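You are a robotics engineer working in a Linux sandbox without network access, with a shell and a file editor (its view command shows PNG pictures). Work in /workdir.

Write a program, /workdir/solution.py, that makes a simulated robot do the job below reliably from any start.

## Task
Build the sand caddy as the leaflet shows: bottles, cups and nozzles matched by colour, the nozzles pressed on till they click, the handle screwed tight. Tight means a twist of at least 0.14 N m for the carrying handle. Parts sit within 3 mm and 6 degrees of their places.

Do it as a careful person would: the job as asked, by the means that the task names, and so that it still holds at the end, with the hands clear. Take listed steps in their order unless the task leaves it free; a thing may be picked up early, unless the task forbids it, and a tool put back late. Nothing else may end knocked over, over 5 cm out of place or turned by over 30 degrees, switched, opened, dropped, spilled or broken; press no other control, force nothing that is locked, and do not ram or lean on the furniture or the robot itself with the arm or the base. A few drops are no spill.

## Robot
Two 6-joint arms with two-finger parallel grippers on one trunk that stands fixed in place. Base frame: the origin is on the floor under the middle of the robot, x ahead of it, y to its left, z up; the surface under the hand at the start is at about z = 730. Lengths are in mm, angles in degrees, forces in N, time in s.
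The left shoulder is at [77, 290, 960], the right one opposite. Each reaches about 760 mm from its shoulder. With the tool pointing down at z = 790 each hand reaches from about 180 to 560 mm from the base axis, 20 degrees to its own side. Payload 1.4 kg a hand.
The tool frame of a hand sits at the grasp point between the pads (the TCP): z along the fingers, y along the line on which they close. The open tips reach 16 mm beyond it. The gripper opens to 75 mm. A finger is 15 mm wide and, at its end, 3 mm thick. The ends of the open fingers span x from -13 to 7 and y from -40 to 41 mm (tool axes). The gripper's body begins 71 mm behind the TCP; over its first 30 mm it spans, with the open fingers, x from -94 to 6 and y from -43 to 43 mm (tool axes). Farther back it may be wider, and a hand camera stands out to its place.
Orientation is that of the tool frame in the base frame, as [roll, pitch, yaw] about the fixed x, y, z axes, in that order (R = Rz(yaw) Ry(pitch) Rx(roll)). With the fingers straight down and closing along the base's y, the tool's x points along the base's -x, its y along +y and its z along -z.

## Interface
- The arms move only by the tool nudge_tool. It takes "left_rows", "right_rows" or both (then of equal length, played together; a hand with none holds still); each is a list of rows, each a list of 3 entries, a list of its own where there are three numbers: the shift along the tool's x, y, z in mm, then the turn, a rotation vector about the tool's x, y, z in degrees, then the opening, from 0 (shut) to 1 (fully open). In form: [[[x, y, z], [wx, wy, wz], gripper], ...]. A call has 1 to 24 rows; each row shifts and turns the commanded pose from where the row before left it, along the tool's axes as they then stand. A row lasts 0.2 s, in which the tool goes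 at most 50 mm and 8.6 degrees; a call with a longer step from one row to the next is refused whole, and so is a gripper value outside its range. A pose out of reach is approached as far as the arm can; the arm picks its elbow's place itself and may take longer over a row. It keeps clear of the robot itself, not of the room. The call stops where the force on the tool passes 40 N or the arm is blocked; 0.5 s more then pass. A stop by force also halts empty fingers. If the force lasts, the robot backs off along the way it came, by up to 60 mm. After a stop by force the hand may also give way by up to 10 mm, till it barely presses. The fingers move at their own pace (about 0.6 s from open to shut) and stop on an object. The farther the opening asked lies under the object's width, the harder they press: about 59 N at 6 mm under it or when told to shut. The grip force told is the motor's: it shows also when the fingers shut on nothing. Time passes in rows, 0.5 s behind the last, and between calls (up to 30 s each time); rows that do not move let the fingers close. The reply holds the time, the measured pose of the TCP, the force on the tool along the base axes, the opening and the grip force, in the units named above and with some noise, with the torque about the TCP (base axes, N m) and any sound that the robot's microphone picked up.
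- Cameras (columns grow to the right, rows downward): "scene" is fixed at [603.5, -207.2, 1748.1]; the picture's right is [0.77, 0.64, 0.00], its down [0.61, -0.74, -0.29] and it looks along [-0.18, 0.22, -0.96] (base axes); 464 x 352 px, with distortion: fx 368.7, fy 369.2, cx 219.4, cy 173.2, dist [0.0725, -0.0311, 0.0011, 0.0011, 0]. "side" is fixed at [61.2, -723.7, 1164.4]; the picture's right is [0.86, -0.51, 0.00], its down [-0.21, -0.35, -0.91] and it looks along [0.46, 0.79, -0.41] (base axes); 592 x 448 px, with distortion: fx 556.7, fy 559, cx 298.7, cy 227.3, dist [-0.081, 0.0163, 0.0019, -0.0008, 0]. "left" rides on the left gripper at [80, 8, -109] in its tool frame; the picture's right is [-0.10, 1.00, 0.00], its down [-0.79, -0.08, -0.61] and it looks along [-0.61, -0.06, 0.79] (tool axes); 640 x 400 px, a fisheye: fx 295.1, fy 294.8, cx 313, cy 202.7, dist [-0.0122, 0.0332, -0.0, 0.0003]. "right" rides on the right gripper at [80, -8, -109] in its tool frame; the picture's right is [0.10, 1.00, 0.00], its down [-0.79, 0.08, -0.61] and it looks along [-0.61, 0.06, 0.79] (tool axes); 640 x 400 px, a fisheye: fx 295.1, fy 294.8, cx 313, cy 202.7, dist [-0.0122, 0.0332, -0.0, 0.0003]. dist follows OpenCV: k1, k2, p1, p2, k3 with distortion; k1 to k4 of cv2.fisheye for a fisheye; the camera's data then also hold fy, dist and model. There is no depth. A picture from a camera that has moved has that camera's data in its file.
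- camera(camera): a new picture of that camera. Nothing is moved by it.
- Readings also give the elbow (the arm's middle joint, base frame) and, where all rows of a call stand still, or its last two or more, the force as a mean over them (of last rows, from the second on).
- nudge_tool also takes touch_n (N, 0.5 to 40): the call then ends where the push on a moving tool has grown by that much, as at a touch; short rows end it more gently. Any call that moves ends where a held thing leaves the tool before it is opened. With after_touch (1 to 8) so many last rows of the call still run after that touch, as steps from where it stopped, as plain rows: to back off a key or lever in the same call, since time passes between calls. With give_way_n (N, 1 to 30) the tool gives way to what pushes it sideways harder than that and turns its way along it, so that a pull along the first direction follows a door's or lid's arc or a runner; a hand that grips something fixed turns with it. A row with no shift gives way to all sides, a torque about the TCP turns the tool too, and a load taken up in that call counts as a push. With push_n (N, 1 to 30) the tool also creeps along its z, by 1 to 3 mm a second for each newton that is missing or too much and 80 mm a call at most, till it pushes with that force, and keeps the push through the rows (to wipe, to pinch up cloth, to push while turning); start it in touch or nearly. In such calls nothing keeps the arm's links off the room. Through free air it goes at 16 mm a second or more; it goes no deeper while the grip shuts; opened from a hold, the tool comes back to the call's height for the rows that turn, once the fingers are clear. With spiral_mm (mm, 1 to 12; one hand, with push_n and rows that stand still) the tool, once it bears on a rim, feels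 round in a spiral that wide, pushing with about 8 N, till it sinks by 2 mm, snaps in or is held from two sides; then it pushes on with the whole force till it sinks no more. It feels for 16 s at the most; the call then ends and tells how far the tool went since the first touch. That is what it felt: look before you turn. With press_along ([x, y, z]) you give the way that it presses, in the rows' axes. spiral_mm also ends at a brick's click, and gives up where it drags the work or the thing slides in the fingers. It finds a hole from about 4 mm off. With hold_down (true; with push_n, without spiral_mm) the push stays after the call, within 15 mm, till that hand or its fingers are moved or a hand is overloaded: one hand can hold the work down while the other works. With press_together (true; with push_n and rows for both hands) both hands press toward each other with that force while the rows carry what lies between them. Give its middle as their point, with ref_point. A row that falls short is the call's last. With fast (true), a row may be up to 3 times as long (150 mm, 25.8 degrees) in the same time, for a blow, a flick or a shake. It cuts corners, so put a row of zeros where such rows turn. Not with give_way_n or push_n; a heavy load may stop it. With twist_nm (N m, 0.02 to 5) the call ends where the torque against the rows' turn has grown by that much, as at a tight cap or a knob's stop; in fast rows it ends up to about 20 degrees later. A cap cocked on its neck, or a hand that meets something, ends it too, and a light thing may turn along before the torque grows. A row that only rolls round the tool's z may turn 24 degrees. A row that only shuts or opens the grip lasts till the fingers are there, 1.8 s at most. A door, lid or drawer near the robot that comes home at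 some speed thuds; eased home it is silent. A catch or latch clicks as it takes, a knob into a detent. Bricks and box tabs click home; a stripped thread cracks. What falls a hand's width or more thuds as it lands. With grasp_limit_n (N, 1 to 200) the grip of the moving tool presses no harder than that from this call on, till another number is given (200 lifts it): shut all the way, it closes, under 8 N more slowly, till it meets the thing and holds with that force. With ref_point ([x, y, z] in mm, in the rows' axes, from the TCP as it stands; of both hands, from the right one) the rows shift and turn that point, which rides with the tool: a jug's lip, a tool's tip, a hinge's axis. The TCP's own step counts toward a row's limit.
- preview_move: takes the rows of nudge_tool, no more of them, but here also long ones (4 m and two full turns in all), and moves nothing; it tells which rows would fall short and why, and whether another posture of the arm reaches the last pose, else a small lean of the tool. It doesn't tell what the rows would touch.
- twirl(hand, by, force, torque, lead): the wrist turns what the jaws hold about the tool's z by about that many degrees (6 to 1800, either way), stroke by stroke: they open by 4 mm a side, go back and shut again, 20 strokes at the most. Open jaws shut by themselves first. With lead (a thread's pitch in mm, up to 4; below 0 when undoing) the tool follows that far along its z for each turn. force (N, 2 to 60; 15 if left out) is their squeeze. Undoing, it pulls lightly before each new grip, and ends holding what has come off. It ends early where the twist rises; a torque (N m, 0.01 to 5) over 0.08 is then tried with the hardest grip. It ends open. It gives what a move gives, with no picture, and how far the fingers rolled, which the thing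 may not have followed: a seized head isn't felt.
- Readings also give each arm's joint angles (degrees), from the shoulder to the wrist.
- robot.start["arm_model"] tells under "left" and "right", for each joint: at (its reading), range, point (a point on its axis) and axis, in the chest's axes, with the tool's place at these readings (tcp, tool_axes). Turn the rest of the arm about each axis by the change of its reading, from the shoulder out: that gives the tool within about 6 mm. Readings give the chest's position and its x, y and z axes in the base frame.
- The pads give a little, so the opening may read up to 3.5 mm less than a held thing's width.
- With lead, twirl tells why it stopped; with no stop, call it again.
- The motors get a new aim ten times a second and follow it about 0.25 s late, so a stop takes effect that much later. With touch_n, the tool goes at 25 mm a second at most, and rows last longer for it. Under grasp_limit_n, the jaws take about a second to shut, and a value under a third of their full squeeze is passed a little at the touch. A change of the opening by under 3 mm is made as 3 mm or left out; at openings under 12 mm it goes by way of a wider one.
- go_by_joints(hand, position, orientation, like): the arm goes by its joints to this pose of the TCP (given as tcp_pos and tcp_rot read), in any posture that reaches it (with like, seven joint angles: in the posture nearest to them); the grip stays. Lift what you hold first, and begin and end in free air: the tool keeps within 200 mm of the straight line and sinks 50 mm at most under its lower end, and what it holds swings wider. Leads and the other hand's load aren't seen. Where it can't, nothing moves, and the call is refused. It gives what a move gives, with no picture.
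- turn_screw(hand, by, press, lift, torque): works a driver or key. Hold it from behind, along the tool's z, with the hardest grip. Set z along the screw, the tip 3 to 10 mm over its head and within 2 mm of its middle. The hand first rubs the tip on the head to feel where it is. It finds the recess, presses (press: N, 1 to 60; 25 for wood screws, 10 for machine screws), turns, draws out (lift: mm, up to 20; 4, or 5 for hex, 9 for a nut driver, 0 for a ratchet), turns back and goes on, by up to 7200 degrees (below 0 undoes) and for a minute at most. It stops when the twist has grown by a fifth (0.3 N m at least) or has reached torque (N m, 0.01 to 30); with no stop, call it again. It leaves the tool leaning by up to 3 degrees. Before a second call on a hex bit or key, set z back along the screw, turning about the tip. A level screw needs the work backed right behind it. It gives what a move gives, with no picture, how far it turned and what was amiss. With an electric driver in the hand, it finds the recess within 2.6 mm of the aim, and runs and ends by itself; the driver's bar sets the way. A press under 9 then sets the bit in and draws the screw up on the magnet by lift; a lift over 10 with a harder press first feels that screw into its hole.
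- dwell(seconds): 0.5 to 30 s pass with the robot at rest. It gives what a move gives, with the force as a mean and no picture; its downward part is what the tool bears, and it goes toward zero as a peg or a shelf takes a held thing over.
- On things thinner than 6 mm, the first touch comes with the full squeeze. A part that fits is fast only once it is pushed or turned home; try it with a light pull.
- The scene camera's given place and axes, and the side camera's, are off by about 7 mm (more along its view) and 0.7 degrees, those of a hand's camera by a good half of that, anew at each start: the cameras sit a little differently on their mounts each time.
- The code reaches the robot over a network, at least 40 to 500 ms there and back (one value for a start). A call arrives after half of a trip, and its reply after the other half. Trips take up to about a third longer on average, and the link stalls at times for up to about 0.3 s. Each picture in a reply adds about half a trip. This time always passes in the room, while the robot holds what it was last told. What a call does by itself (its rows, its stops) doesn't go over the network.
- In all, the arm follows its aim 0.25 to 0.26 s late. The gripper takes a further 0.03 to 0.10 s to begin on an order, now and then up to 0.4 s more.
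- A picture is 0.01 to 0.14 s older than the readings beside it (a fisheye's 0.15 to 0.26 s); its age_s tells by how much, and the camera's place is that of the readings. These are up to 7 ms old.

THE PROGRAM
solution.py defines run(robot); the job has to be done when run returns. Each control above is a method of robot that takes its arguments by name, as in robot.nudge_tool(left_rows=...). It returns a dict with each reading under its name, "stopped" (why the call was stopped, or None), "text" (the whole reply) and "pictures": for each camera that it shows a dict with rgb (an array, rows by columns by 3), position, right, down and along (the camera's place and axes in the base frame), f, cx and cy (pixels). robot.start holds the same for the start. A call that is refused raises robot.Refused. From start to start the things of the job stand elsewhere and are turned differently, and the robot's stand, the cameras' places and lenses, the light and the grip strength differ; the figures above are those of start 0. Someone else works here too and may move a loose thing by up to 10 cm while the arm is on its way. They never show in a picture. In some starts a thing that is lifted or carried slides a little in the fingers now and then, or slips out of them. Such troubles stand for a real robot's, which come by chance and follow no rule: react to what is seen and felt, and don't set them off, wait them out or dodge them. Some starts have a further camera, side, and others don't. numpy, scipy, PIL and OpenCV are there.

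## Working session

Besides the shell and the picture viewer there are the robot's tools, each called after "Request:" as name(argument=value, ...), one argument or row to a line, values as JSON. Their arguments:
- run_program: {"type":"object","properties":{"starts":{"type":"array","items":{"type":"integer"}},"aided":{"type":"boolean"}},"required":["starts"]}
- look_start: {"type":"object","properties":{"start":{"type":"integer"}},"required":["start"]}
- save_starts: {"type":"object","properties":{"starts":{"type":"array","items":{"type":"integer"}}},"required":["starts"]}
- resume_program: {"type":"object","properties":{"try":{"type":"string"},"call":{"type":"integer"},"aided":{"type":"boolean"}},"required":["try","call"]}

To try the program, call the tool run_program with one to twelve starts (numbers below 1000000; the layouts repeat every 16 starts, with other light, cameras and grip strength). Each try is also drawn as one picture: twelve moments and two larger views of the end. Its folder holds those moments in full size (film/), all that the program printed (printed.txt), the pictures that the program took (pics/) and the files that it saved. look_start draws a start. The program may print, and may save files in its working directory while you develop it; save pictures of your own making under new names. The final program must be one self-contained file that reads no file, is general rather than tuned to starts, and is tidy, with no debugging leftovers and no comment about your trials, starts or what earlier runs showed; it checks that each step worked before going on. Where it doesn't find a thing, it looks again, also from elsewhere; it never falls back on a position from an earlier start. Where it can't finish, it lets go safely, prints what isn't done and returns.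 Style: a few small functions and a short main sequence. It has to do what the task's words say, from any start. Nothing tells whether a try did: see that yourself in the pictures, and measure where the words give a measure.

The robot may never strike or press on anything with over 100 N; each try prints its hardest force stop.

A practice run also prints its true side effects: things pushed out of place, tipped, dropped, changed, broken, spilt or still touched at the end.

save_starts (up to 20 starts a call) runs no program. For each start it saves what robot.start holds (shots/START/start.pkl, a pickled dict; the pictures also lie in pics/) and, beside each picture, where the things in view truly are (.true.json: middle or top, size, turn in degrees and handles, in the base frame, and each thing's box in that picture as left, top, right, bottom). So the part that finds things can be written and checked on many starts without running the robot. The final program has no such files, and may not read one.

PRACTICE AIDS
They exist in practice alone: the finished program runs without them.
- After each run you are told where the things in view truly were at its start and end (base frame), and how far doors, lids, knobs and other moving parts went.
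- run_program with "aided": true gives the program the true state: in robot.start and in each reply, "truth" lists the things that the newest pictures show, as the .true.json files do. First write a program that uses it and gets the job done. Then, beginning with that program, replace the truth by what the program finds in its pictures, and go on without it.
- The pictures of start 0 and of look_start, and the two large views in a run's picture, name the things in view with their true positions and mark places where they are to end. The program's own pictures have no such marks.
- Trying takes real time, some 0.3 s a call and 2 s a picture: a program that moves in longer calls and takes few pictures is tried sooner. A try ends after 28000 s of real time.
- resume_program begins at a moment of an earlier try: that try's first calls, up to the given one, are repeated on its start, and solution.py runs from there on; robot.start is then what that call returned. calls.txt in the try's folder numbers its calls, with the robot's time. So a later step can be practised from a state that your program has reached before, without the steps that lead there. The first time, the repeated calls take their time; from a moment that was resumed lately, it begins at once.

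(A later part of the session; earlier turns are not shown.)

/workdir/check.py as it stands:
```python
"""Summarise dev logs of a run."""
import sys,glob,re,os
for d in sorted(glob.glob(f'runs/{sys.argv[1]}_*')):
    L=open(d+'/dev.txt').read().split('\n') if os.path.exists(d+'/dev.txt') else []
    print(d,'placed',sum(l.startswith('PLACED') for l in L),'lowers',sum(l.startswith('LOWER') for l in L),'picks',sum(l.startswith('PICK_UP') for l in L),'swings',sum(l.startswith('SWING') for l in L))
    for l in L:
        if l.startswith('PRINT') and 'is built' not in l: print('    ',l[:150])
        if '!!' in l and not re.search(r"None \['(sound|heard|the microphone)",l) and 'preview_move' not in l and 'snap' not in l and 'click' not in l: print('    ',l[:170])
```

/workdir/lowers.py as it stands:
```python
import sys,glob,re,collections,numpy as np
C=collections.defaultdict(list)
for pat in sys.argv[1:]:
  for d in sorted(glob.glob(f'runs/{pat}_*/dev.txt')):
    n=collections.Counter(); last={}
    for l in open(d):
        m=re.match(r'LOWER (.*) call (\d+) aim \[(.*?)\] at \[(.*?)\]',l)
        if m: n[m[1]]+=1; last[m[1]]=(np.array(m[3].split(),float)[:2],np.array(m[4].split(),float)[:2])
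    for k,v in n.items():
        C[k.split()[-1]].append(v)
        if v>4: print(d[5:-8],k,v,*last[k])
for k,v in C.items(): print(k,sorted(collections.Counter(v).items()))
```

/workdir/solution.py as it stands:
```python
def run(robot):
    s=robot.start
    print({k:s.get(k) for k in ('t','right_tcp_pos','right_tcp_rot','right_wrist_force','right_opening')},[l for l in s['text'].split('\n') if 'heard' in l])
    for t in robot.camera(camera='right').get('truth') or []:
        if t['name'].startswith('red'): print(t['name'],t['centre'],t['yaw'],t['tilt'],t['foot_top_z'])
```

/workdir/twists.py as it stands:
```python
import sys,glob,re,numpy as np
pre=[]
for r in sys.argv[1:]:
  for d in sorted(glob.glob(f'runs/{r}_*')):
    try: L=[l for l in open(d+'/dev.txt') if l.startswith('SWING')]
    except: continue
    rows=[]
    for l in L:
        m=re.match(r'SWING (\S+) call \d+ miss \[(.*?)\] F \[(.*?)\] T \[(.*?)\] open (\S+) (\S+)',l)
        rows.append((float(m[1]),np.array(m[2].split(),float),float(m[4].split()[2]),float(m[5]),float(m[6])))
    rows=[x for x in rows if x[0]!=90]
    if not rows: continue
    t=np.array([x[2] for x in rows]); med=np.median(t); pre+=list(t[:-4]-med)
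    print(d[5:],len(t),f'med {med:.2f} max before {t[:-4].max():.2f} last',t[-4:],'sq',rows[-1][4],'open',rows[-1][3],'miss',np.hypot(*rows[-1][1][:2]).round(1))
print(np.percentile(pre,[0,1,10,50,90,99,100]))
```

Request:
resume_program(
  try="054_start127",
  call=458,
  aided=true,
)

```text
start 127: the program ran to its end; ended at 608 s after 1 calls; force stops 0; side effects: caddy bottle red is still touched; caddy nozzle red is still touched; picture: runs/057_start127/film.png
truly, at the start (base frame, mm): caddy foot middle [458.0, 30.0, 747.0], turned -95.0 degrees; red sand bottle middle [503.0, 227.0, 772.0], turned -140.0 degrees; yellow sand bottle middle [503.0, 415.0, 772.0], turned -65.0 degrees; green sand bottle middle [505.0, 321.0, 772.0], turned -90.0 degrees; blue sand bottle middle [285.0, 365.0, 768.0], turned 141.0 degrees; purple sand bottle middle [419.0, 275.0, 772.0], turned -65.0 degrees; red nozzle middle [483.0, -258.0, 749.0], turned -98.0 degrees; yellow nozzle middle [385.0, -332.0, 749.0], turned -98.0 degrees; green nozzle middle [410.0, -164.0, 749.0], turned -98.0 degrees; blue nozzle middle [399.0, -247.0, 749.0], turned -98.0 degrees; purple nozzle middle [492.0, -173.0, 749.0], turned -98.0 degrees; carrying handle middle [469.0, -352.0, 812.0], turned -98.0 degrees; nozzle tray middle [442.0, -257.0, 738.0], turned -98.0 degrees; bottle tray middle [463.0, 321.0, 737.0], turned -90.0 degrees; batik mat middle [681.0, -292.0, 754.0], its own corners [[761.0, -251.0, 731.0], [679.0, -390.0, 733.0], [738.0, -340.0, 754.0], [622.0, -224.0, 731.0]], 22% lying open; teal t-shirt middle [701.0, 395.0, 762.0], its own corners (two of the hem, then the upper outer ends) [[622.0, 390.0, 731.0], [694.0, 399.0, 731.0],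 [750.0, 297.0, 731.0], [646.0, 472.0, 731.0]], the middle of its top edge [785.0, 373.0, 735.0], 20% lying open
truly, at the end (base frame, mm): caddy foot middle [320.0, 20.0, 747.0], turned -93.0 degrees; red sand bottle middle [264.0, 23.0, 782.0], turned 155.0 degrees; yellow sand bottle middle [299.0, -32.0, 782.0], turned -136.0 degrees; green sand bottle middle [363.0, -15.0, 782.0], turned -140.0 degrees; blue sand bottle middle [368.0, 50.0, 782.0], turned 66.0 degrees; purple sand bottle middle [306.0, 75.0, 782.0], turned -105.0 degrees; red nozzle middle [264.0, 23.0, 829.0], turned -87.0 degrees; yellow nozzle middle [299.0, -32.0, 827.0], turned -45.0 degrees; green nozzle middle [363.0, -15.0, 827.0], turned -76.0 degrees; blue nozzle middle [368.0, 50.0, 828.0], turned -57.0 degrees; purple nozzle middle [306.0, 75.0, 827.0], turned -57.0 degrees; carrying handle middle [469.0, -351.0, 812.0], turned -98.0 degrees; bottle tray middle [463.0, 321.0, 737.0], turned -90.0 degrees; nozzle tray middle [442.0, -257.0, 738.0], turned -98.0 degrees; teal t-shirt middle [701.0, 395.0, 762.0], its own corners (two of the hem, then the upper outer ends) [[622.0, 390.0, 731.0], [694.0, 399.0, 731.0], [750.0, 297.0, 731.0], [646.0, 472.0, 731.0]], the middle of its top edge [785.0, 373.0, 735.0], 20% lying open
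{'t': 607.2, 'right_tcp_pos': [262.1, 26.4, 829.5], 'right_tcp_rot': [177.1, 14.5, -125.6], 'right_wrist_force': [1.6, 1.4, 19.7], 'right_opening': 23.7} ['heard: snap']
red sand bottle [264.0, 23.0, 782.0] 155.0 0 [744.0, 821.0]
red nozzle [264.0, 23.0, 829.0] -87.0 1 [813.0, 844.0]
```

```bash
cd /workdir && echo "import sys; sys.path.insert(0,'/workdir'); from full import run" > solution.py; df -h /workdir | tail -1
```

```text
/dev/vda        252G   11G   72G  13% /
```

Request:
run_program(
  starts=[7044,7045,7046,7047,7048,7049,7050,7051,7052,7053,7054,7055],
  aided=true,
)

```text
start 7044: the program ran to its end; ended at 909 s after 700 calls; force stops 0; side effects: none; picture: runs/058_start7044/film.png
truly, at the start (base frame, mm): caddy foot middle [492.0, 107.0, 747.0], turned -105.0 degrees; red sand bottle middle [542.0, 311.0, 772.0], turned -142.0 degrees; yellow sand bottle middle [550.0, 498.0, 772.0], turned -67.0 degrees; green sand bottle middle [548.0, 404.0, 772.0], turned -92.0 degrees; blue sand bottle middle [449.0, 445.0, 772.0], turned 112.0 degrees; purple sand bottle middle [460.0, 362.0, 772.0], turned -67.0 degrees; red nozzle middle [554.0, -173.0, 749.0], turned -91.0 degrees; yellow nozzle middle [467.0, -259.0, 749.0], turned -91.0 degrees; green nozzle middle [471.0, -89.0, 749.0], turned -91.0 degrees; blue nozzle middle [470.0, -173.0, 749.0], turned -91.0 degrees; purple nozzle middle [554.0, -88.0, 749.0], turned -91.0 degrees; carrying handle middle [552.0, -268.0, 812.0], turned -91.0 degrees; bottle tray middle [506.0, 406.0, 737.0], turned -92.0 degrees; nozzle tray middle [514.0, -178.0, 738.0], turned -91.0 degrees; caddy leaflet middle [737.0, 138.0, 863.0], turned -93.0 degrees
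truly, at the end (base frame, mm): caddy foot middle [321.0, 58.0, 747.0], turned -102.0 degrees; red sand bottle middle [265.0, 70.0, 782.0], turned 129.0 degrees; yellow sand bottle middle [292.0, 10.0, 782.0], turned -160.0 degrees; green sand bottle middle [357.0, 17.0, 782.0], turned -167.0 degrees; blue sand bottle middle [371.0, 83.0, 782.0], turned 57.0 degrees; purple sand bottle middle [314.0, 114.0, 782.0], turned -112.0 degrees; red nozzle middle [265.0, 70.0, 827.0], turned -83.0 degrees; yellow nozzle middle [292.0, 10.0, 827.0], turned -43.0 degrees; green nozzle middle [357.0, 17.0, 827.0], turned -71.0 degrees; blue nozzle middle [371.0, 83.0, 827.0], turned -56.0 degrees; purple nozzle middle [314.0, 114.0, 827.0], turned -55.0 degrees; carrying handle middle [321.0, 58.0, 829.0], turned -42.0 degrees; bottle tray middle [506.0, 406.0, 737.0], turned -92.0 degrees; nozzle tray middle [514.0, -178.0, 738.0], turned -91.0 degrees
The sand caddy is built.

start 7045: the program ran to its end; ended at 822 s after 607 calls; force stops 0; side effects: none; picture: runs/058_start7045/film.png
truly, at the start (base frame, mm): caddy foot middle [443.0, -34.0, 747.0], turned -80.0 degrees; red sand bottle middle [507.0, 167.0, 772.0], turned -139.0 degrees; yellow sand bottle middle [505.0, 355.0, 772.0], turned -64.0 degrees; green sand bottle middle [508.0, 261.0, 772.0], turned -89.0 degrees; blue sand bottle middle [339.0, 346.0, 768.0], turned 129.0 degrees; purple sand bottle middle [423.0, 214.0, 772.0], turned -64.0 degrees; red nozzle middle [505.0, -325.0, 749.0], turned -93.0 degrees; yellow nozzle middle [414.0, -407.0, 749.0], turned -93.0 degrees; green nozzle middle [425.0, -237.0, 749.0], turned -93.0 degrees; blue nozzle middle [421.0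, -321.0, 749.0], turned -93.0 degrees; purple nozzle middle [508.0, -240.0, 749.0], turned -93.0 degrees; carrying handle middle [500.0, -420.0, 812.0], turned -93.0 degrees; nozzle tray middle [465.0, -328.0, 738.0], turned -93.0 degrees; bottle tray middle [466.0, 261.0, 737.0], turned -89.0 degrees; batik mat middle [680.0, -342.0, 754.0], its own corners [[761.0, -301.0, 731.0], [679.0, -440.0, 733.0], [738.0, -390.0, 754.0], [622.0, -274.0, 731.0]], 22% lying open
truly, at the end (base frame, mm): caddy foot middle [319.0, -19.0, 747.0], turned -86.0 degrees; red sand bottle middle [262.0, -24.0, 782.0], turned 160.0 degrees; yellow sand bottle middle [304.0, -74.0, 782.0], turned -127.0 degrees; green sand bottle middle [366.0, -49.0, 782.0], turned -133.0 degrees; blue sand bottle middle [361.0, 17.0, 782.0], turned 76.0 degrees; purple sand bottle middle [297.0, 32.0, 782.0], turned -99.0 degrees; red nozzle middle [262.0, -24.0, 827.0], turned -74.0 degrees; yellow nozzle middle [304.0, -74.0, 828.0], turned -31.0 degrees; green nozzle middle [366.0, -49.0, 827.0], turned -62.0 degrees; blue nozzle middle [361.0, 17.0, 827.0], turned -62.0 degrees; purple nozzle middle [297.0, 32.0, 827.0], turned -45.0 degrees; carrying handle middle [319.0, -19.0, 829.0], turned -28.0 degrees; nozzle tray middle [464.0, -327.0, 738.0], turned -93.0 degrees; bottle tray middle [466.0, 261.0, 737.0], turned -89.0 degrees; batik mat middle [680.0, -342.0, 754.0], its own corners [[761.0, -301.0, 731.0], [679.0, -440.0, 733.0], [738.0, -390.0, 754.0], [622.0, -274.0, 731.0]], 22% lying open
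The sand caddy is built.

start 7046: the program ran to its end; ended at 853 s after 578 calls; force stops 0; side effects: none; picture: runs/058_start7046/film.png
truly, at the start (base frame, mm): caddy foot middle [461.0, 25.0, 747.0], turned -76.0 degrees; red sand bottle middle [503.0, 227.0, 772.0], turned -140.0 degrees; yellow sand bottle middle [503.0, 415.0, 772.0], turned -65.0 degrees; green sand bottle middle [505.0, 321.0, 772.0], turned -90.0 degrees; blue sand bottle middle [311.0, 332.0, 768.0], turned -59.0 degrees; purple sand bottle middle [419.0, 275.0, 772.0], turned -65.0 degrees; red nozzle middle [483.0, -246.0, 749.0], turned -97.0 degrees; yellow nozzle middle [387.0, -321.0, 749.0], turned -97.0 degrees; green nozzle middle [409.0, -152.0, 749.0], turned -97.0 degrees; blue nozzle middle [400.0, -236.0, 749.0], turned -97.0 degrees; purple nozzle middle [492.0, -161.0, 749.0], turned -97.0 degrees; carrying handle middle [471.0, -340.0, 812.0], turned -97.0 degrees; bottle tray middle [463.0, 321.0, 737.0], turned -90.0 degrees; nozzle tray middle [443.0, -245.0, 738.0], turned -97.0 degrees; caddy leaflet middle [727.0, 51.0, 863.0], turned -95.0 degrees
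truly, at the end (base frame, mm): caddy foot middle [314.0, 6.0, 747.0], turned -75.0 degrees; red sand bottle middle [260.0, -8.0, 782.0], turned 172.0 degrees; yellow sand bottle middle [311.0, -49.0, 782.0], turned -135.0 degrees; green sand bottle middle [366.0, -13.0, 782.0], turned -138.0 degrees; blue sand bottle middle [349.0, 50.0, 782.0], turned -108.0 degrees; purple sand bottle middle [282.0, 53.0, 782.0], turned -109.0 degrees; red nozzle middle [260.0, -8.0, 827.0], turned -68.0 degrees; yellow nozzle middle [311.0, -49.0, 827.0], turned -49.0 degrees; green nozzle middle [366.0, -13.0, 827.0], turned -77.0 degrees; blue nozzle middle [349.0, 50.0, 827.0], turned -57.0 degrees; purple nozzle middle [282.0, 53.0, 827.0], turned -57.0 degrees; carrying handle middle [314.0, 6.0, 829.0], turned -41.0 degrees; nozzle tray middle [443.0, -245.0, 738.0], turned -97.0 degrees; bottle tray middle [463.0, 321.0, 737.0], turned -90.0 degrees; batik mat middle [681.0, -292.0, 754.0], its own corners [[761.0, -251.0, 731.0], [679.0, -390.0, 733.0], [738.0, -340.0, 754.0], [622.0, -224.0, 731.0]], 22% lying open
The sand caddy is built.

start 7047: the program ran to its end; ended at 930 s after 639 calls; force stops 0; side effects: none; picture: runs/058_start7047/film.png
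truly, at the start (base frame, mm): caddy foot middle [453.0, -96.0, 747.0], turned 148.0 degrees; red sand bottle middle [503.0, 127.0, 772.0], turned -140.0 degrees; yellow sand bottle middle [503.0, 315.0, 772.0], turned -65.0 degrees; green sand bottle middle [505.0, 221.0, 772.0], turned -90.0 degrees; blue sand bottle middle [278.0, 258.0, 768.0], turned 77.0 degrees; purple sand bottle middle [419.0, 175.0, 772.0], turned -65.0 degrees; red nozzle middle [486.0, -373.0, 749.0], turned -94.0 degrees; yellow nozzle middle [394.0, -453.0, 749.0], turned -94.0 degrees; green nozzle middle [407.0, -284.0, 749.0], turned -94.0 degrees; blue nozzle middle [402.0, -368.0, 749.0], turned -94.0 degrees; purple nozzle middle [490.0, -288.0, 749.0], turned -94.0 degrees; carrying handle middle [479.0, -467.0, 812.0], turned -94.0 degrees; bottle tray middle [463.0, 221.0, 737.0], turned -90.0 degrees; nozzle tray middle [446.0, -375.0, 738.0], turned -94.0 degrees; teal t-shirt middle [701.0, 295.0, 762.0], its own corners (two of the hem, then the upper outer ends) [[622.0, 290.0, 731.0], [694.0, 299.0, 731.0], [750.0, 197.0, 731.0], [646.0, 372.0, 731.0]], the middle of its top edge [785.0, 273.0, 735.0], 20% lying open
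truly, at the end (base frame, mm): caddy foot middle [321.0, -38.0, 747.0], turned 149.0 degrees; red sand bottle middle [349.0, 10.0, 782.0], turned -164.0 degrees; yellow sand bottle middle [283.0, 5.0, 782.0], turned -160.0 degrees; green sand bottle middle [269.0, -60.0, 782.0], turned 180.0 degrees; blue sand bottle middle [324.0, -94.0, 782.0], turned 96.0 degrees; purple sand bottle middle [374.0, -51.0, 782.0], turned -92.0 degrees; red nozzle middle [349.0, 10.0, 828.0], turned -97.0 degrees; yellow nozzle middle [283.0, 5.0, 827.0], turned -16.0 degrees; green nozzle middle [269.0, -60.0, 827.0], turned -48.0 degrees; blue nozzle middle [324.0, -94.0, 827.0], turned -25.0 degrees; purple nozzle middle [374.0, -51.0, 827.0], turned -58.0 degrees; carrying handle middle [321.0, -38.0, 829.0], turned -27.0 degrees; nozzle tray middle [446.0, -375.0, 738.0], turned -94.0 degrees; bottle tray middle [463.0, 221.0, 737.0], turned -90.0 degrees
The sand caddy is built.

start 7048: the program ran to its end; ended at 911 s after 667 calls; force stops 0; side effects: none; picture: runs/058_start7048/film.png
truly, at the start (base frame, mm): caddy foot middle [464.0, 32.0, 747.0], turned 7.0 degrees; red sand bottle middle [484.0, 225.0, 772.0], turned -144.0 degrees; yellow sand bottle middle [499.0, 413.0, 772.0], turned -69.0 degrees; green sand bottle middle [494.0, 319.0, 772.0], turned -94.0 degrees; blue sand bottle middle [431.0, 394.0, 772.0], turned -137.0 degrees; purple sand bottle middle [404.0, 280.0, 772.0], turned -69.0 degrees; red nozzle middle [487.0, -248.0, 749.0], turned -89.0 degrees; yellow nozzle middle [403.0, -337.0, 749.0], turned -89.0 degrees; green nozzle middle [400.0, -167.0, 749.0], turned -89.0 degrees; blue nozzle middle [403.0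, -251.0, 749.0], turned -89.0 degrees; purple nozzle middle [483.0, -163.0, 749.0], turned -89.0 degrees; carrying handle middle [490.0, -343.0, 812.0], turned -89.0 degrees; nozzle tray middle [447.0, -254.0, 738.0], turned -89.0 degrees; bottle tray middle [452.0, 322.0, 737.0], turned -94.0 degrees
truly, at the end (base frame, mm): caddy foot middle [312.0, 25.0, 747.0], turned 0.0 degrees; red sand bottle middle [312.0, -30.0, 782.0], turned 174.0 degrees; yellow sand bottle middle [366.0, 8.0, 782.0], turned -127.0 degrees; green sand bottle middle [345.0, 71.0, 782.0], turned -136.0 degrees; blue sand bottle middle [278.0, 71.0, 782.0], turned 123.0 degrees; purple sand bottle middle [258.0, 7.0, 782.0], turned -112.0 degrees; red nozzle middle [312.0, -30.0, 827.0], turned -89.0 degrees; yellow nozzle middle [366.0, 8.0, 827.0], turned -36.0 degrees; green nozzle middle [345.0, 71.0, 827.0], turned -64.0 degrees; blue nozzle middle [278.0, 71.0, 827.0], turned -55.0 degrees; purple nozzle middle [258.0, 7.0, 827.0], turned -49.0 degrees; carrying handle middle [312.0, 25.0, 829.0], turned -31.0 degrees; bottle tray middle [452.0, 322.0, 737.0], turned -94.0 degrees; nozzle tray middle [447.0, -254.0, 738.0], turned -89.0 degrees; batik mat middle [681.0, -292.0, 754.0], its own corners [[761.0, -251.0, 731.0], [679.0, -390.0, 733.0], [738.0, -340.0, 754.0], [622.0, -224.0, 731.0]], 22% lying open
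Trying again: the purple bottle has slipped
The sand caddy is built.

start 7049: the program ran to its end; ended at 818 s after 605 calls; force stops 0; side effects: none; picture: runs/058_start7049/film.png
truly, at the start (base frame, mm): caddy foot middle [448.0, -19.0, 747.0], turned -60.0 degrees; red sand bottle middle [499.0, 162.0, 772.0], turned -144.0 degrees; yellow sand bottle middle [511.0, 350.0, 772.0], turned -69.0 degrees; green sand bottle middle [507.0, 256.0, 772.0], turned -94.0 degrees; blue sand bottle middle [398.0, 316.0, 772.0], turned 71.0 degrees; purple sand bottle middle [418.0, 215.0, 772.0], turned -69.0 degrees; red nozzle middle [490.0, -303.0, 749.0], turned -94.0 degrees; yellow nozzle middle [399.0, -385.0, 749.0], turned -94.0 degrees; green nozzle middle [411.0, -215.0, 749.0], turned -94.0 degrees; blue nozzle middle [407.0, -299.0, 749.0], turned -94.0 degrees; purple nozzle middle [494.0, -219.0, 749.0], turned -94.0 degrees; carrying handle middle [484.0, -398.0, 812.0], turned -94.0 degrees; nozzle tray middle [450.0, -306.0, 738.0], turned -94.0 degrees; bottle tray middle [465.0, 258.0, 737.0], turned -94.0 degrees; batik mat middle [680.0, -342.0, 754.0], its own corners [[761.0, -301.0, 731.0], [679.0, -440.0, 733.0], [738.0, -390.0, 754.0], [622.0, -274.0, 731.0]], 22% lying open; caddy leaflet middle [720.0, -25.0, 863.0], turned -91.0 degrees
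truly, at the end (base frame, mm): caddy foot middle [311.0, 2.0, 747.0], turned -68.0 degrees; red sand bottle middle [259.0, -19.0, 782.0], turned 176.0 degrees; yellow sand bottle middle [314.0, -54.0, 782.0], turned -109.0 degrees; green sand bottle middle [365.0, -12.0, 782.0], turned -133.0 degrees; blue sand bottle middle [341.0, 49.0, 782.0], turned 28.0 degrees; purple sand bottle middle [275.0, 45.0, 782.0], turned -105.0 degrees; red nozzle middle [259.0, -19.0, 827.0], turned -79.0 degrees; yellow nozzle middle [314.0, -54.0, 827.0], turned -36.0 degrees; green nozzle middle [365.0, -12.0, 827.0], turned -62.0 degrees; blue nozzle middle [341.0, 49.0, 828.0], turned -60.0 degrees; purple nozzle middle [275.0, 45.0, 827.0], turned -45.0 degrees; carrying handle middle [311.0, 2.0, 829.0], turned -31.0 degrees; nozzle tray middle [450.0, -306.0, 738.0], turned -94.0 degrees; bottle tray middle [465.0, 258.0, 737.0], turned -94.0 degrees; batik mat middle [680.0, -342.0, 754.0], its own corners [[761.0, -301.0, 731.0], [679.0, -440.0, 733.0], [738.0, -390.0, 754.0], [622.0, -274.0, 731.0]], 22% lying open
The sand caddy is built.

start 7050: the program ran to its end; ended at 857 s after 636 calls; force stops 0; side effects: none; picture: runs/058_start7050/film.png
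truly, at the start (base frame, mm): caddy foot middle [482.0, 63.0, 747.0], turned -88.0 degrees; red sand bottle middle [502.0, 217.0, 772.0], turned -141.0 degrees; yellow sand bottle middle [505.0, 404.0, 772.0], turned -66.0 degrees; green sand bottle middle [505.0, 310.0, 772.0], turned -91.0 degrees; blue sand bottle middle [223.0, 341.0, 768.0], turned 93.0 degrees; purple sand bottle middle [418.0, 266.0, 772.0], turned -66.0 degrees; red nozzle middle [500.0, -277.0, 749.0], turned -94.0 degrees; yellow nozzle middle [408.0, -358.0, 749.0], turned -94.0 degrees; green nozzle middle [420.0, -188.0, 749.0], turned -94.0 degrees; blue nozzle middle [416.0, -272.0, 749.0], turned -94.0 degrees; purple nozzle middle [503.0, -192.0, 749.0], turned -94.0 degrees; carrying handle middle [494.0, -371.0, 812.0], turned -94.0 degrees; nozzle tray middle [460.0, -279.0, 738.0], turned -94.0 degrees; bottle tray middle [463.0, 311.0, 737.0], turned -91.0 degrees; batik mat middle [681.0, -292.0, 754.0], its own corners [[761.0, -251.0, 731.0], [679.0, -390.0, 733.0], [738.0, -340.0, 754.0], [622.0, -224.0, 731.0]], 22% lying open; caddy leaflet middle [730.0, 31.0, 863.0], turned -91.0 degrees
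truly, at the end (base frame, mm): caddy foot middle [315.0, 31.0, 747.0], turned -85.0 degrees; red sand bottle middle [260.0, 26.0, 782.0], turned 156.0 degrees; yellow sand bottle middle [303.0, -22.0, 782.0], turned -131.0 degrees; green sand bottle middle [362.0, 3.0, 782.0], turned -136.0 degrees; blue sand bottle middle [357.0, 67.0, 782.0], turned 42.0 degrees; purple sand bottle middle [293.0, 83.0, 782.0], turned -103.0 degrees; red nozzle middle [260.0, 26.0, 827.0], turned -77.0 degrees; yellow nozzle middle [303.0, -22.0, 827.0], turned -34.0 degrees; green nozzle middle [362.0, 3.0, 827.0], turned -65.0 degrees; blue nozzle middle [357.0, 67.0, 827.0], turned -67.0 degrees; purple nozzle middle [293.0, 83.0, 827.0], turned -47.0 degrees; carrying handle middle [315.0, 31.0, 829.0], turned -31.0 degrees; nozzle tray middle [460.0, -279.0, 738.0], turned -94.0 degrees; bottle tray middle [463.0, 311.0, 737.0], turned -91.0 degrees; batik mat middle [681.0, -292.0, 754.0], its own corners [[761.0, -251.0, 731.0], [679.0, -390.0, 733.0], [738.0, -340.0, 754.0], [622.0, -224.0, 731.0]], 22% lying open
The sand caddy is built.

start 7051: the program ran to its end; ended at 794 s after 588 calls; force stops 0; side effects: none; picture: runs/058_start7051/film.png
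truly, at the start (base frame, mm): caddy foot middle [492.0, 79.0, 747.0], turned 44.0 degrees; red sand bottle middle [548.0, 270.0, 772.0], turned -136.0 degrees; yellow sand bottle middle [535.0, 458.0, 772.0], turned -61.0 degrees; green sand bottle middle [543.0, 364.0, 772.0], turned -86.0 degrees; blue sand bottle middle [353.0, 439.0, 768.0], turned 173.0 degrees; purple sand bottle middle [461.0, 312.0, 772.0], turned -61.0 degrees; red nozzle middle [554.0, -197.0, 749.0], turned -87.0 degrees; yellow nozzle middle [473.0, -288.0, 749.0], turned -87.0 degrees; green nozzle middle [464.0, -118.0, 749.0], turned -87.0 degrees; blue nozzle middle [470.0, -202.0, 749.0], turned -87.0 degrees; purple nozzle middle [547.0, -112.0, 749.0], turned -87.0 degrees; carrying handle middle [559.0, -292.0, 812.0], turned -87.0 degrees; bottle tray middle [501.0, 361.0, 737.0], turned -86.0 degrees; nozzle tray middle [514.0, -204.0, 738.0], turned -87.0 degrees
truly, at the end (base frame, mm): caddy foot middle [320.0, 37.0, 747.0], turned 51.0 degrees; red sand bottle middle [363.0, 2.0, 782.0], turned -178.0 degrees; yellow sand bottle middle [366.0, 67.0, 782.0], turned -117.0 degrees; green sand bottle middle [305.0, 90.0, 782.0], turned -154.0 degrees; blue sand bottle middle [263.0, 40.0, 782.0], turned 94.0 degrees; purple sand bottle middle [300.0, -15.0, 782.0], turned -116.0 degrees; red nozzle middle [363.0, 2.0, 828.0], turned -94.0 degrees; yellow nozzle middle [366.0, 67.0, 827.0], turned -38.0 degrees; green nozzle middle [305.0, 90.0, 827.0], turned -53.0 degrees; blue nozzle middle [263.0, 40.0, 827.0], turned -61.0 degrees; purple nozzle middle [300.0, -15.0, 827.0], turned -56.0 degrees; carrying handle middle [320.0, 37.0, 829.0], turned -35.0 degrees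; bottle tray middle [501.0, 361.0, 737.0], turned -86.0 degrees; nozzle tray middle [514.0, -204.0, 738.0], turned -87.0 degrees
The sand caddy is built.

start 7052: the program ran to its end; ended at 813 s after 605 calls; force stops 0; side effects: none; picture: runs/058_start7052/film.png
truly, at the start (base frame, mm): caddy foot middle [465.0, 28.0, 747.0], turned -9.0 degrees; red sand bottle middle [503.0, 234.0, 772.0], turned -141.0 degrees; yellow sand bottle middle [507.0, 422.0, 772.0], turned -66.0 degrees; green sand bottle middle [507.0, 328.0, 772.0], turned -91.0 degrees; blue sand bottle middle [418.0, 366.0, 772.0], turned -143.0 degrees; purple sand bottle middle [420.0, 283.0, 772.0], turned -66.0 degrees; red nozzle middle [495.0, -277.0, 749.0], turned -92.0 degrees; yellow nozzle middle [406.0, -361.0, 749.0], turned -92.0 degrees; green nozzle middle [413.0, -191.0, 749.0], turned -92.0 degrees; blue nozzle middle [411.0, -275.0, 749.0], turned -92.0 degrees; purple nozzle middle [496.0, -192.0, 749.0], turned -92.0 degrees; carrying handle middle [492.0, -372.0, 812.0], turned -92.0 degrees; nozzle tray middle [455.0, -281.0, 738.0], turned -92.0 degrees; bottle tray middle [465.0, 329.0, 737.0], turned -91.0 degrees; batik mat middle [681.0, -292.0, 754.0], its own corners [[761.0, -251.0, 731.0], [679.0, -390.0, 733.0], [738.0, -340.0, 754.0], [622.0, -224.0, 731.0]], 22% lying open; caddy leaflet middle [680.0, 50.0, 863.0], turned -89.0 degrees
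truly, at the end (base frame, mm): caddy foot middle [320.0, 14.0, 747.0], turned -9.0 degrees; red sand bottle middle [310.0, -42.0, 782.0], turned 174.0 degrees; yellow sand bottle middle [370.0, -12.0, 782.0], turned -124.0 degrees; green sand bottle middle [359.0, 52.0, 782.0], turned -117.0 degrees; blue sand bottle middle [294.0, 63.0, 782.0], turned 163.0 degrees; purple sand bottle middle [264.0, 5.0, 782.0], turned -118.0 degrees; red nozzle middle [310.0, -42.0, 827.0], turned -87.0 degrees; yellow nozzle middle [370.0, -12.0, 827.0], turned -38.0 degrees; green nozzle middle [359.0, 52.0, 828.0], turned -58.0 degrees; blue nozzle middle [294.0, 63.0, 827.0], turned -58.0 degrees; purple nozzle middle [264.0, 5.0, 828.0], turned -46.0 degrees; carrying handle middle [320.0, 14.0, 829.0], turned -31.0 degrees; nozzle tray middle [455.0, -281.0, 738.0], turned -92.0 degrees; bottle tray middle [465.0, 329.0, 737.0], turned -91.0 degrees; batik mat middle [681.0, -292.0, 754.0], its own corners [[761.0, -251.0, 731.0], [679.0, -390.0, 733.0], [738.0, -340.0, 754.0], [622.0, -224.0, 731.0]], 22% lying open
Trying again: the green bottle has slipped
The sand caddy is built.

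start 7053: the program ran to its end; ended at 1058 s after 707 calls; force stops 0; side effects: none; picture: runs/058_start7053/film.png
truly, at the start (base frame, mm): caddy foot middle [446.0, -69.0, 747.0], turned 55.0 degrees; red sand bottle middle [501.0, 116.0, 772.0], turned -140.0 degrees; yellow sand bottle middle [500.0, 304.0, 772.0], turned -65.0 degrees; green sand bottle middle [503.0, 210.0, 772.0], turned -90.0 degrees; blue sand bottle middle [352.0, 256.0, 768.0], turned 27.0 degrees; purple sand bottle middle [417.0, 164.0, 772.0], turned -65.0 degrees; red nozzle middle [487.0, -366.0, 749.0], turned -88.0 degrees; yellow nozzle middle [404.0, -455.0, 749.0], turned -88.0 degrees; green nozzle middle [399.0, -286.0, 749.0], turned -88.0 degrees; blue nozzle middle [403.0, -369.0, 749.0], turned -88.0 degrees; purple nozzle middle [482.0, -281.0, 749.0], turned -88.0 degrees; carrying handle middle [490.0, -461.0, 812.0], turned -88.0 degrees; nozzle tray middle [447.0, -372.0, 738.0], turned -88.0 degrees; bottle tray middle [461.0, 210.0, 737.0], turned -90.0 degrees
truly, at the end (base frame, mm): caddy foot middle [315.0, -33.0, 747.0], turned 57.0 degrees; red sand bottle middle [361.0, -65.0, 782.0], turned 152.0 degrees; yellow sand bottle middle [359.0, 2.0, 782.0], turned -110.0 degrees; green sand bottle middle [294.0, 19.0, 782.0], turned -129.0 degrees; blue sand bottle middle [258.0, -36.0, 782.0], turned -23.0 degrees; purple sand bottle middle [300.0, -87.0, 782.0], turned -102.0 degrees; red nozzle middle [361.0, -65.0, 827.0], turned -101.0 degrees; yellow nozzle middle [359.0, 2.0, 827.0], turned -36.0 degrees; green nozzle middle [294.0, 19.0, 827.0], turned -35.0 degrees; blue nozzle middle [258.0, -36.0, 827.0],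 turned 20.0 degrees; purple nozzle middle [300.0, -87.0, 827.0], turned -48.0 degrees; carrying handle middle [315.0, -33.0, 829.0], turned -21.0 degrees; nozzle tray middle [447.0, -372.0, 738.0], turned -88.0 degrees; bottle tray middle [461.0, 210.0, 737.0], turned -90.0 degrees; batik mat middle [680.0, -392.0, 754.0], its own corners [[761.0, -351.0, 731.0], [679.0, -490.0, 733.0], [738.0, -440.0, 754.0], [622.0, -324.0, 731.0]], 22% lying open
The sand caddy is built.

start 7054: the program ran to its end; ended at 1003 s after 612 calls; force stops 0; side effects: none; picture: runs/058_start7054/film.png
truly, at the start (base frame, mm): caddy foot middle [449.0, -41.0, 747.0], turned 151.0 degrees; red sand bottle middle [503.0, 157.0, 772.0], turned -140.0 degrees; yellow sand bottle middle [505.0, 345.0, 772.0], turned -65.0 degrees; green sand bottle middle [506.0, 251.0, 772.0], turned -90.0 degrees; blue sand bottle middle [227.0, 301.0, 768.0], turned -118.0 degrees; purple sand bottle middle [420.0, 206.0, 772.0], turned -65.0 degrees; red nozzle middle [489.0, -320.0, 749.0], turned -88.0 degrees; yellow nozzle middle [406.0, -410.0, 749.0], turned -88.0 degrees; green nozzle middle [401.0, -240.0, 749.0], turned -88.0 degrees; blue nozzle middle [405.0, -324.0, 749.0], turned -88.0 degrees; purple nozzle middle [483.0, -235.0, 749.0], turned -88.0 degrees; carrying handle middle [492.0, -415.0, 812.0], turned -88.0 degrees; nozzle tray middle [449.0, -327.0, 738.0], turned -88.0 degrees; bottle tray middle [464.0, 252.0, 737.0], turned -90.0 degrees; caddy leaflet middle [695.0, -20.0, 863.0], turned -88.0 degrees; batik mat middle [680.0, -342.0, 754.0], its own corners [[761.0, -301.0, 731.0], [679.0, -440.0, 733.0], [738.0, -390.0, 754.0],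 [622.0, -274.0, 731.0]], 22% lying open
truly, at the end (base frame, mm): caddy foot middle [322.0, -30.0, 747.0], turned 157.0 degrees; red sand bottle middle [343.0, 23.0, 782.0], turned 153.0 degrees; yellow sand bottle middle [280.0, 8.0, 782.0], turned -165.0 degrees; green sand bottle middle [273.0, -59.0, 782.0], turned 177.0 degrees; blue sand bottle middle [334.0, -84.0, 782.0], turned 84.0 degrees; purple sand bottle middle [378.0, -34.0, 782.0], turned -98.0 degrees; red nozzle middle [343.0, 23.0, 827.0], turned -75.0 degrees; yellow nozzle middle [280.0, 8.0, 827.0], turned -34.0 degrees; green nozzle middle [273.0, -59.0, 827.0], turned -48.0 degrees; blue nozzle middle [334.0, -84.0, 828.0], turned -97.0 degrees; purple nozzle middle [378.0, -34.0, 827.0], turned -56.0 degrees; carrying handle middle [322.0, -30.0, 829.0], turned -25.0 degrees; nozzle tray middle [449.0, -327.0, 738.0], turned -88.0 degrees; bottle tray middle [464.0, 252.0, 737.0], turned -90.0 degrees; batik mat middle [680.0, -342.0, 754.0], its own corners [[761.0, -301.0, 731.0], [679.0, -440.0, 733.0], [738.0, -390.0, 754.0], [622.0, -274.0, 731.0]], 22% lying open
The sand caddy is built.

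start 7055: the program ran to its end; ended at 880 s after 596 calls; force stops 0; side effects: none; picture: runs/058_start7055/film.png
truly, at the start (base frame, mm): caddy foot middle [458.0, 30.0, 747.0], turned -95.0 degrees; red sand bottle middle [503.0, 227.0, 772.0], turned -140.0 degrees; yellow sand bottle middle [503.0, 415.0, 772.0], turned -65.0 degrees; green sand bottle middle [505.0, 321.0, 772.0], turned -90.0 degrees; blue sand bottle middle [285.0, 365.0, 768.0], turned 141.0 degrees; purple sand bottle middle [419.0, 275.0, 772.0], turned -65.0 degrees; red nozzle middle [483.0, -258.0, 749.0], turned -98.0 degrees; yellow nozzle middle [385.0, -332.0, 749.0], turned -98.0 degrees; green nozzle middle [410.0, -164.0, 749.0], turned -98.0 degrees; blue nozzle middle [399.0, -247.0, 749.0], turned -98.0 degrees; purple nozzle middle [492.0, -173.0, 749.0], turned -98.0 degrees; carrying handle middle [469.0, -352.0, 812.0], turned -98.0 degrees; nozzle tray middle [442.0, -257.0, 738.0], turned -98.0 degrees; batik mat middle [681.0, -292.0, 754.0], its own corners [[761.0, -251.0, 731.0], [679.0, -390.0, 733.0], [738.0, -340.0, 754.0], [622.0, -224.0, 731.0]], 22% lying open; bottle tray middle [463.0, 321.0, 737.0], turned -90.0 degrees
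truly, at the end (base frame, mm): caddy foot middle [317.0, 19.0, 747.0], turned -93.0 degrees; red sand bottle middle [260.0, 23.0, 782.0], turned 161.0 degrees; yellow sand bottle middle [296.0, -33.0, 782.0], turned -136.0 degrees; green sand bottle middle [360.0, -16.0, 782.0], turned -140.0 degrees; blue sand bottle middle [364.0, 51.0, 782.0], turned 64.0 degrees; purple sand bottle middle [302.0, 73.0, 782.0], turned -106.0 degrees; red nozzle middle [260.0, 23.0, 827.0], turned -86.0 degrees; yellow nozzle middle [296.0, -33.0, 827.0], turned -45.0 degrees; green nozzle middle [360.0, -16.0, 827.0], turned -87.0 degrees; blue nozzle middle [364.0, 51.0, 828.0], turned -57.0 degrees; purple nozzle middle [302.0, 73.0, 827.0], turned -57.0 degrees; carrying handle middle [317.0, 19.0, 829.0], turned -40.0 degrees; bottle tray middle [463.0, 321.0, 737.0], turned -90.0 degrees; nozzle tray middle [442.0, -257.0, 738.0], turned -98.0 degrees; teal t-shirt middle [701.0, 395.0, 762.0], its own corners (two of the hem, then the upper outer ends) [[622.0, 390.0, 731.0], [694.0, 399.0, 731.0], [750.0, 297.0, 731.0], [646.0, 472.0, 731.0]], the middle of its top edge [785.0, 373.0, 735.0], 20% lying open
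Trying again: the red bottle has slipped
The sand caddy is built.
```

```bash
cd /workdir; python3 check.py 058 | cut -c1-150; python3 twists.py 058 | cut -c1-130; python3 lowers.py 058 | cut -c1-150; for s in 7048 7052 7055; do grep -E "^PRINT Try|^GRIP|^SET_DOWN|^PICK_UP" runs/058_start$s/dev.txt | grep -B1 -A3 "^PRINT" | cut -c1-170; done
```

```text
runs/058_start7044 placed 11 lowers 41 picks 11 swings 46
runs/058_start7045 placed 11 lowers 27 picks 11 swings 46
runs/058_start7046 placed 11 lowers 23 picks 11 swings 46
runs/058_start7047 placed 11 lowers 34 picks 11 swings 46
runs/058_start7048 placed 11 lowers 31 picks 13 swings 46
     PRINT Trying again: the purple bottle has slipped
runs/058_start7049 placed 11 lowers 27 picks 11 swings 53
runs/058_start7050 placed 11 lowers 28 picks 13 swings 46
runs/058_start7051 placed 11 lowers 25 picks 11 swings 46
runs/058_start7052 placed 11 lowers 23 picks 12 swings 46
        !! 192 nudge_tool stopped in row 6 (left hand): the held thing left the tool; the commanded pose is now the measured one ['stopped in row 6 (l
     PRINT Trying again: the green bottle has slipped
runs/058_start7053 placed 11 lowers 44 picks 12 swings 46
runs/058_start7054 placed 11 lowers 28 picks 12 swings 46
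        !! 606 nudge_tool None ["right hand out of reach, approached as far as the arm can: row 1 (row 1: the arm can't take that pose from this postu
runs/058_start7055 placed 11 lowers 22 picks 13 swings 46
        !! 258 nudge_tool stopped in row 4 (left hand): the held thing left the tool; the commanded pose is now the measured one ['stopped in row 4 (l
     PRINT Trying again: the red bottle has slipped
058_start7044 39 med 0.05 max before 0.10 last [0.18 0.35 0.43 0.4 ] sq 30.8 open 32.9 miss 3.0
058_start7045 39 med 0.04 max before 0.07 last [0.23 0.41 0.44 0.38] sq 29.5 open 33.0 miss 1.0
058_start7046 39 med 0.04 max before 0.11 last [0.22 0.29 0.45 0.29] sq 26.5 open 32.9 miss 1.3
058_start7047 39 med 0.04 max before 0.08 last [0.21 0.35 0.33 0.44] sq 32.0 open 32.6 miss 1.8
058_start7048 39 med 0.05 max before 0.08 last [0.23 0.33 0.28 0.36] sq 31.1 open 33.0 miss 2.3
058_start7049 44 med 0.05 max before 0.32 last [0.3  0.24 0.41 0.19] sq 27.7 open 33.0 miss 0.9
058_start7050 39 med 0.03 max before 0.07 last [0.22 0.46 0.3  0.46] sq 30.0 open 32.7 miss 1.8
058_start7051 39 med 0.03 max before 0.08 last [0.22 0.23 0.36 0.37] sq 29.7 open 32.8 miss 1.8
058_start7052 39 med 0.05 max before 0.10 last [0.23 0.32 0.27 0.3 ] sq 27.3 open 32.9 miss 1.3
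058_start7053 39 med 0.05 max before 0.11 last [0.23 0.4  0.21 0.41] sq 28.1 open 32.9 miss 2.6
058_start7054 39 med 0.04 max before 0.09 last [0.19 0.27 0.47 0.32] sq 32.8 open 32.8 miss 2.8
058_start7055 39 med 0.04 max before 0.08 last [0.18 0.36 0.35 0.41] sq 30.5 open 32.9 miss 2.2
[-0.09   -0.06   -0.03    0.      0.03    0.1004  0.27  ]
058_start7044 yellow nozzle 9 [-0.5 -0. ] [-2.18  0.4 ]
058_start7044 red nozzle 7 [ 0.8 -0. ] [-0.86 -0.48]
058_start7044 handle 7 [ 0.8 -0. ] [-0.47 -0.32]
058_start7045 handle 6 [-0.5  1.3] [-0.25  1.59]
058_start7047 purple nozzle 6 [-0.5  1.3] [-0.42  1.25]
058_start7047 handle 6 [-0.5  1.3] [-0.55  1.55]
058_start7048 handle 9 [-0.5 -0. ] [-0.88 -0.62]
058_start7049 handle 6 [-0.5  1.3] [-0.61  1.87]
058_start7050 blue bottle 5 [-0.5 -1.3] [ 0.42 -1.63]
058_start7053 yellow nozzle 7 [ 0.8 -0. ] [-2.56 -0.65]
058_start7053 handle 17 [-0.5 -0. ] [0.33 0.7 ]
058_start7054 handle 6 [-0.5  1.3] [-0.21  1.97]
bottle [(2, 52), (3, 7), (5, 1)]
nozzle [(2, 45), (3, 10), (4, 1), (6, 1), (7, 2), (9, 1)]
handle [(2, 2), (3, 3), (6, 4), (7, 1), (9, 1), (17, 1)]
GRIP purple bottle call 118 left est (array([409.75, 267.91, 771.33]), 0) true ([404.0, 280.0, 772.0], -69.0, 0, [734.0, 811.0])
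PRINT Trying again: the purple bottle has slipped
SET_DOWN purple bottle call 126 left est (array([411.14, 268.53, 773.68]), 1) true ([405.0, 279.0, 774.0], -60.0, 0, [735.0, 813.0])
PICK_UP purple bottle call 132 left est (array([293.16, 250.13, 768.5 ]), 0) true ([288.0, 262.0, 768.0], -68.0, 0, [730.0, 807.0])
GRIP purple bottle call 136 left est (array([293.07, 249.92, 768.69]), 0) true ([288.0, 262.0, 768.0], -68.0, 0, [730.0, 807.0])
GRIP green bottle call 184 left est (array([516.78, 318.19, 772.14]), 0) true ([507.0, 328.0, 772.0], -91.0, 0, [734.0, 811.0])
PRINT Trying again: the green bottle has slipped
SET_DOWN green bottle call 196 left est (array([362.49,  47.85, 784.  ]), 2) true ([360.0, 53.0, 783.0], -138.0, 0, [744.0, 821.0])
PICK_UP green bottle call 202 left est (array([291.92, 191.77, 768.5 ]), 0) true ([286.0, 195.0, 768.0], -123.0, 0, [730.0, 807.0])
GRIP green bottle call 206 left est (array([291.45, 192.59, 768.42]), 0) true ([286.0, 195.0, 768.0], -123.0, 0, [730.0, 807.0])
GRIP red bottle call 250 left est (array([493.18, 234.93, 771.93]), 0) true ([503.0, 227.0, 772.0], -140.0, 0, [734.0, 811.0])
PRINT Trying again: the red bottle has slipped
PICK_UP red bottle call 265 left est (array([482.43, 241.7 , 771.27]), 0) true ([492.0, 234.0, 772.0], -132.0, 0, [734.0, 811.0])
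GRIP red bottle call 269 left est (array([481.87, 241.84, 771.49]), 0) true ([492.0, 234.0, 772.0], -132.0, 0, [734.0, 811.0])
PICK_UP purple nozzle call 293 right est (array([ 504.27, -169.42,  748.28]), 0) true ([492.0, -173.0, 749.0], -98.0, 0, [734.0, 765.0])
```

```bash
cd /workdir && grep -B6 -A10 "!! 606" runs/058_start7054/dev.txt | cut -c1-420; python3 - <<'EOF'
import glob,re,numpy as np
E={'bottle':[], 'nozzle':[], 'handle':[]}
for d in sorted(glob.glob('/workdir/runs/05[01358]_*/dev.txt')):
    last={}
    for l in open(d):
        m=re.match(r'LOWER (.*) call (\d+) aim \[(.*?)\] at \[(.*?)\]',l)
        if m: last[m[1]]=np.r_[np.array(m[3].split(),float)[:2],np.array(m[4].split(),float)[:2]]
    for k,v in last.items(): E[k.split()[-1]].append(v)
for k,v in E.items(): print(k,len(v),np.mean(v,0).round(2),np.std(v,0).round(2))
EOF
```

```text
SWING -90 call 596 miss [-1.27  0.56  1.58] F [ 0.2 -1.3  2.8] T [ 0.13 -0.07  0.19] open 33.1 19.4
SWING 90 call 599 miss [-2.6  -1.99 -2.37] F [-0.4 -0.7 -0.1] T [-0.03 -0.02  0.  ] open 51.9 0.1
   glide call 600 t 981.3 to [323.35 -22.69 895.  ] miss [-0.42  0.37 -0.31] dq [ 0.01  0.16 -0.17  0.19 -0.17 -0.13] lead [ 0.42 -0.23 -0.01 -0.39  0.01 -0.07] trim [-0. -0.  0. -0.  0.  0.]
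SWING 80 call 603 miss [-1.24  0.66  1.78] F [ 0.7 -0.4  2.2] T [0.04 0.   0.27] open 32.8 26.8
SWING 70 call 604 miss [-0.66  0.25  1.68] F [1.8 0.8 2.7] T [-0.03  0.1   0.47] open 32.8 32.8
SWING 60 call 605 miss [-1.51  2.31  1.35] F [0.5 2.1 3.8] T [-0.1   0.15  0.32] open 32.8 32.8
   !! 606 nudge_tool None ["right hand out of reach, approached as far as the arm can: row 1 (row 1: the arm can't take that pose from this posture; short by 0.0 mm and 3.0 degrees)"]
   glide call 608 t 994.4 to [321.48 -20.21 941.56] miss [-1.15 -0.26 -0.78] dq [ 0.1  -0.13  0.37 -0.14  0.   -0.03] lead [-0.06 -0.58 -1.02  0.64 -0.04 -0.06] trim [-0.   -0.01  0.   -0.    0.01  0.01]
   fit 95 call 610 handle:0.94 foot:0.71 moved [-0.29  0.36 -0.44  0.43 -0.  ] pass [ 0.   -0.03 -0.2 ] 0.1s
PLACED handle call 610 t 995.5 ([322.0, -30.0, 829.0], -25.0, 0, [750.0, 907.0]) base ([322.0, -30.0, 747.0], 157.0, 0, [730.0, 764.0])
PRINT The sand caddy is built.
   glide call 612 t 1003.2 to [ 300.   -330.03  970.  ] miss [-0.82  1.35 -0.04] dq [ 0.24 -0.41  0.4  -0.19 -0.01  0.13] lead [-0.66 -0.39  0.26 -0.31  0.54  0.33] trim [-0. -0.  0. -0.  0.  0.]
bottle 240 [-0.5  -0.02 -0.91 -0.33] [0.25 0.17 0.45 0.6 ]
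nozzle 240 [-0.52  0.01 -0.8  -0.21] [0.29 0.22 0.8  0.55]
handle 48 [-0.47  0.11 -0.66  0.37] [0.32 0.45 0.45 0.67]
```

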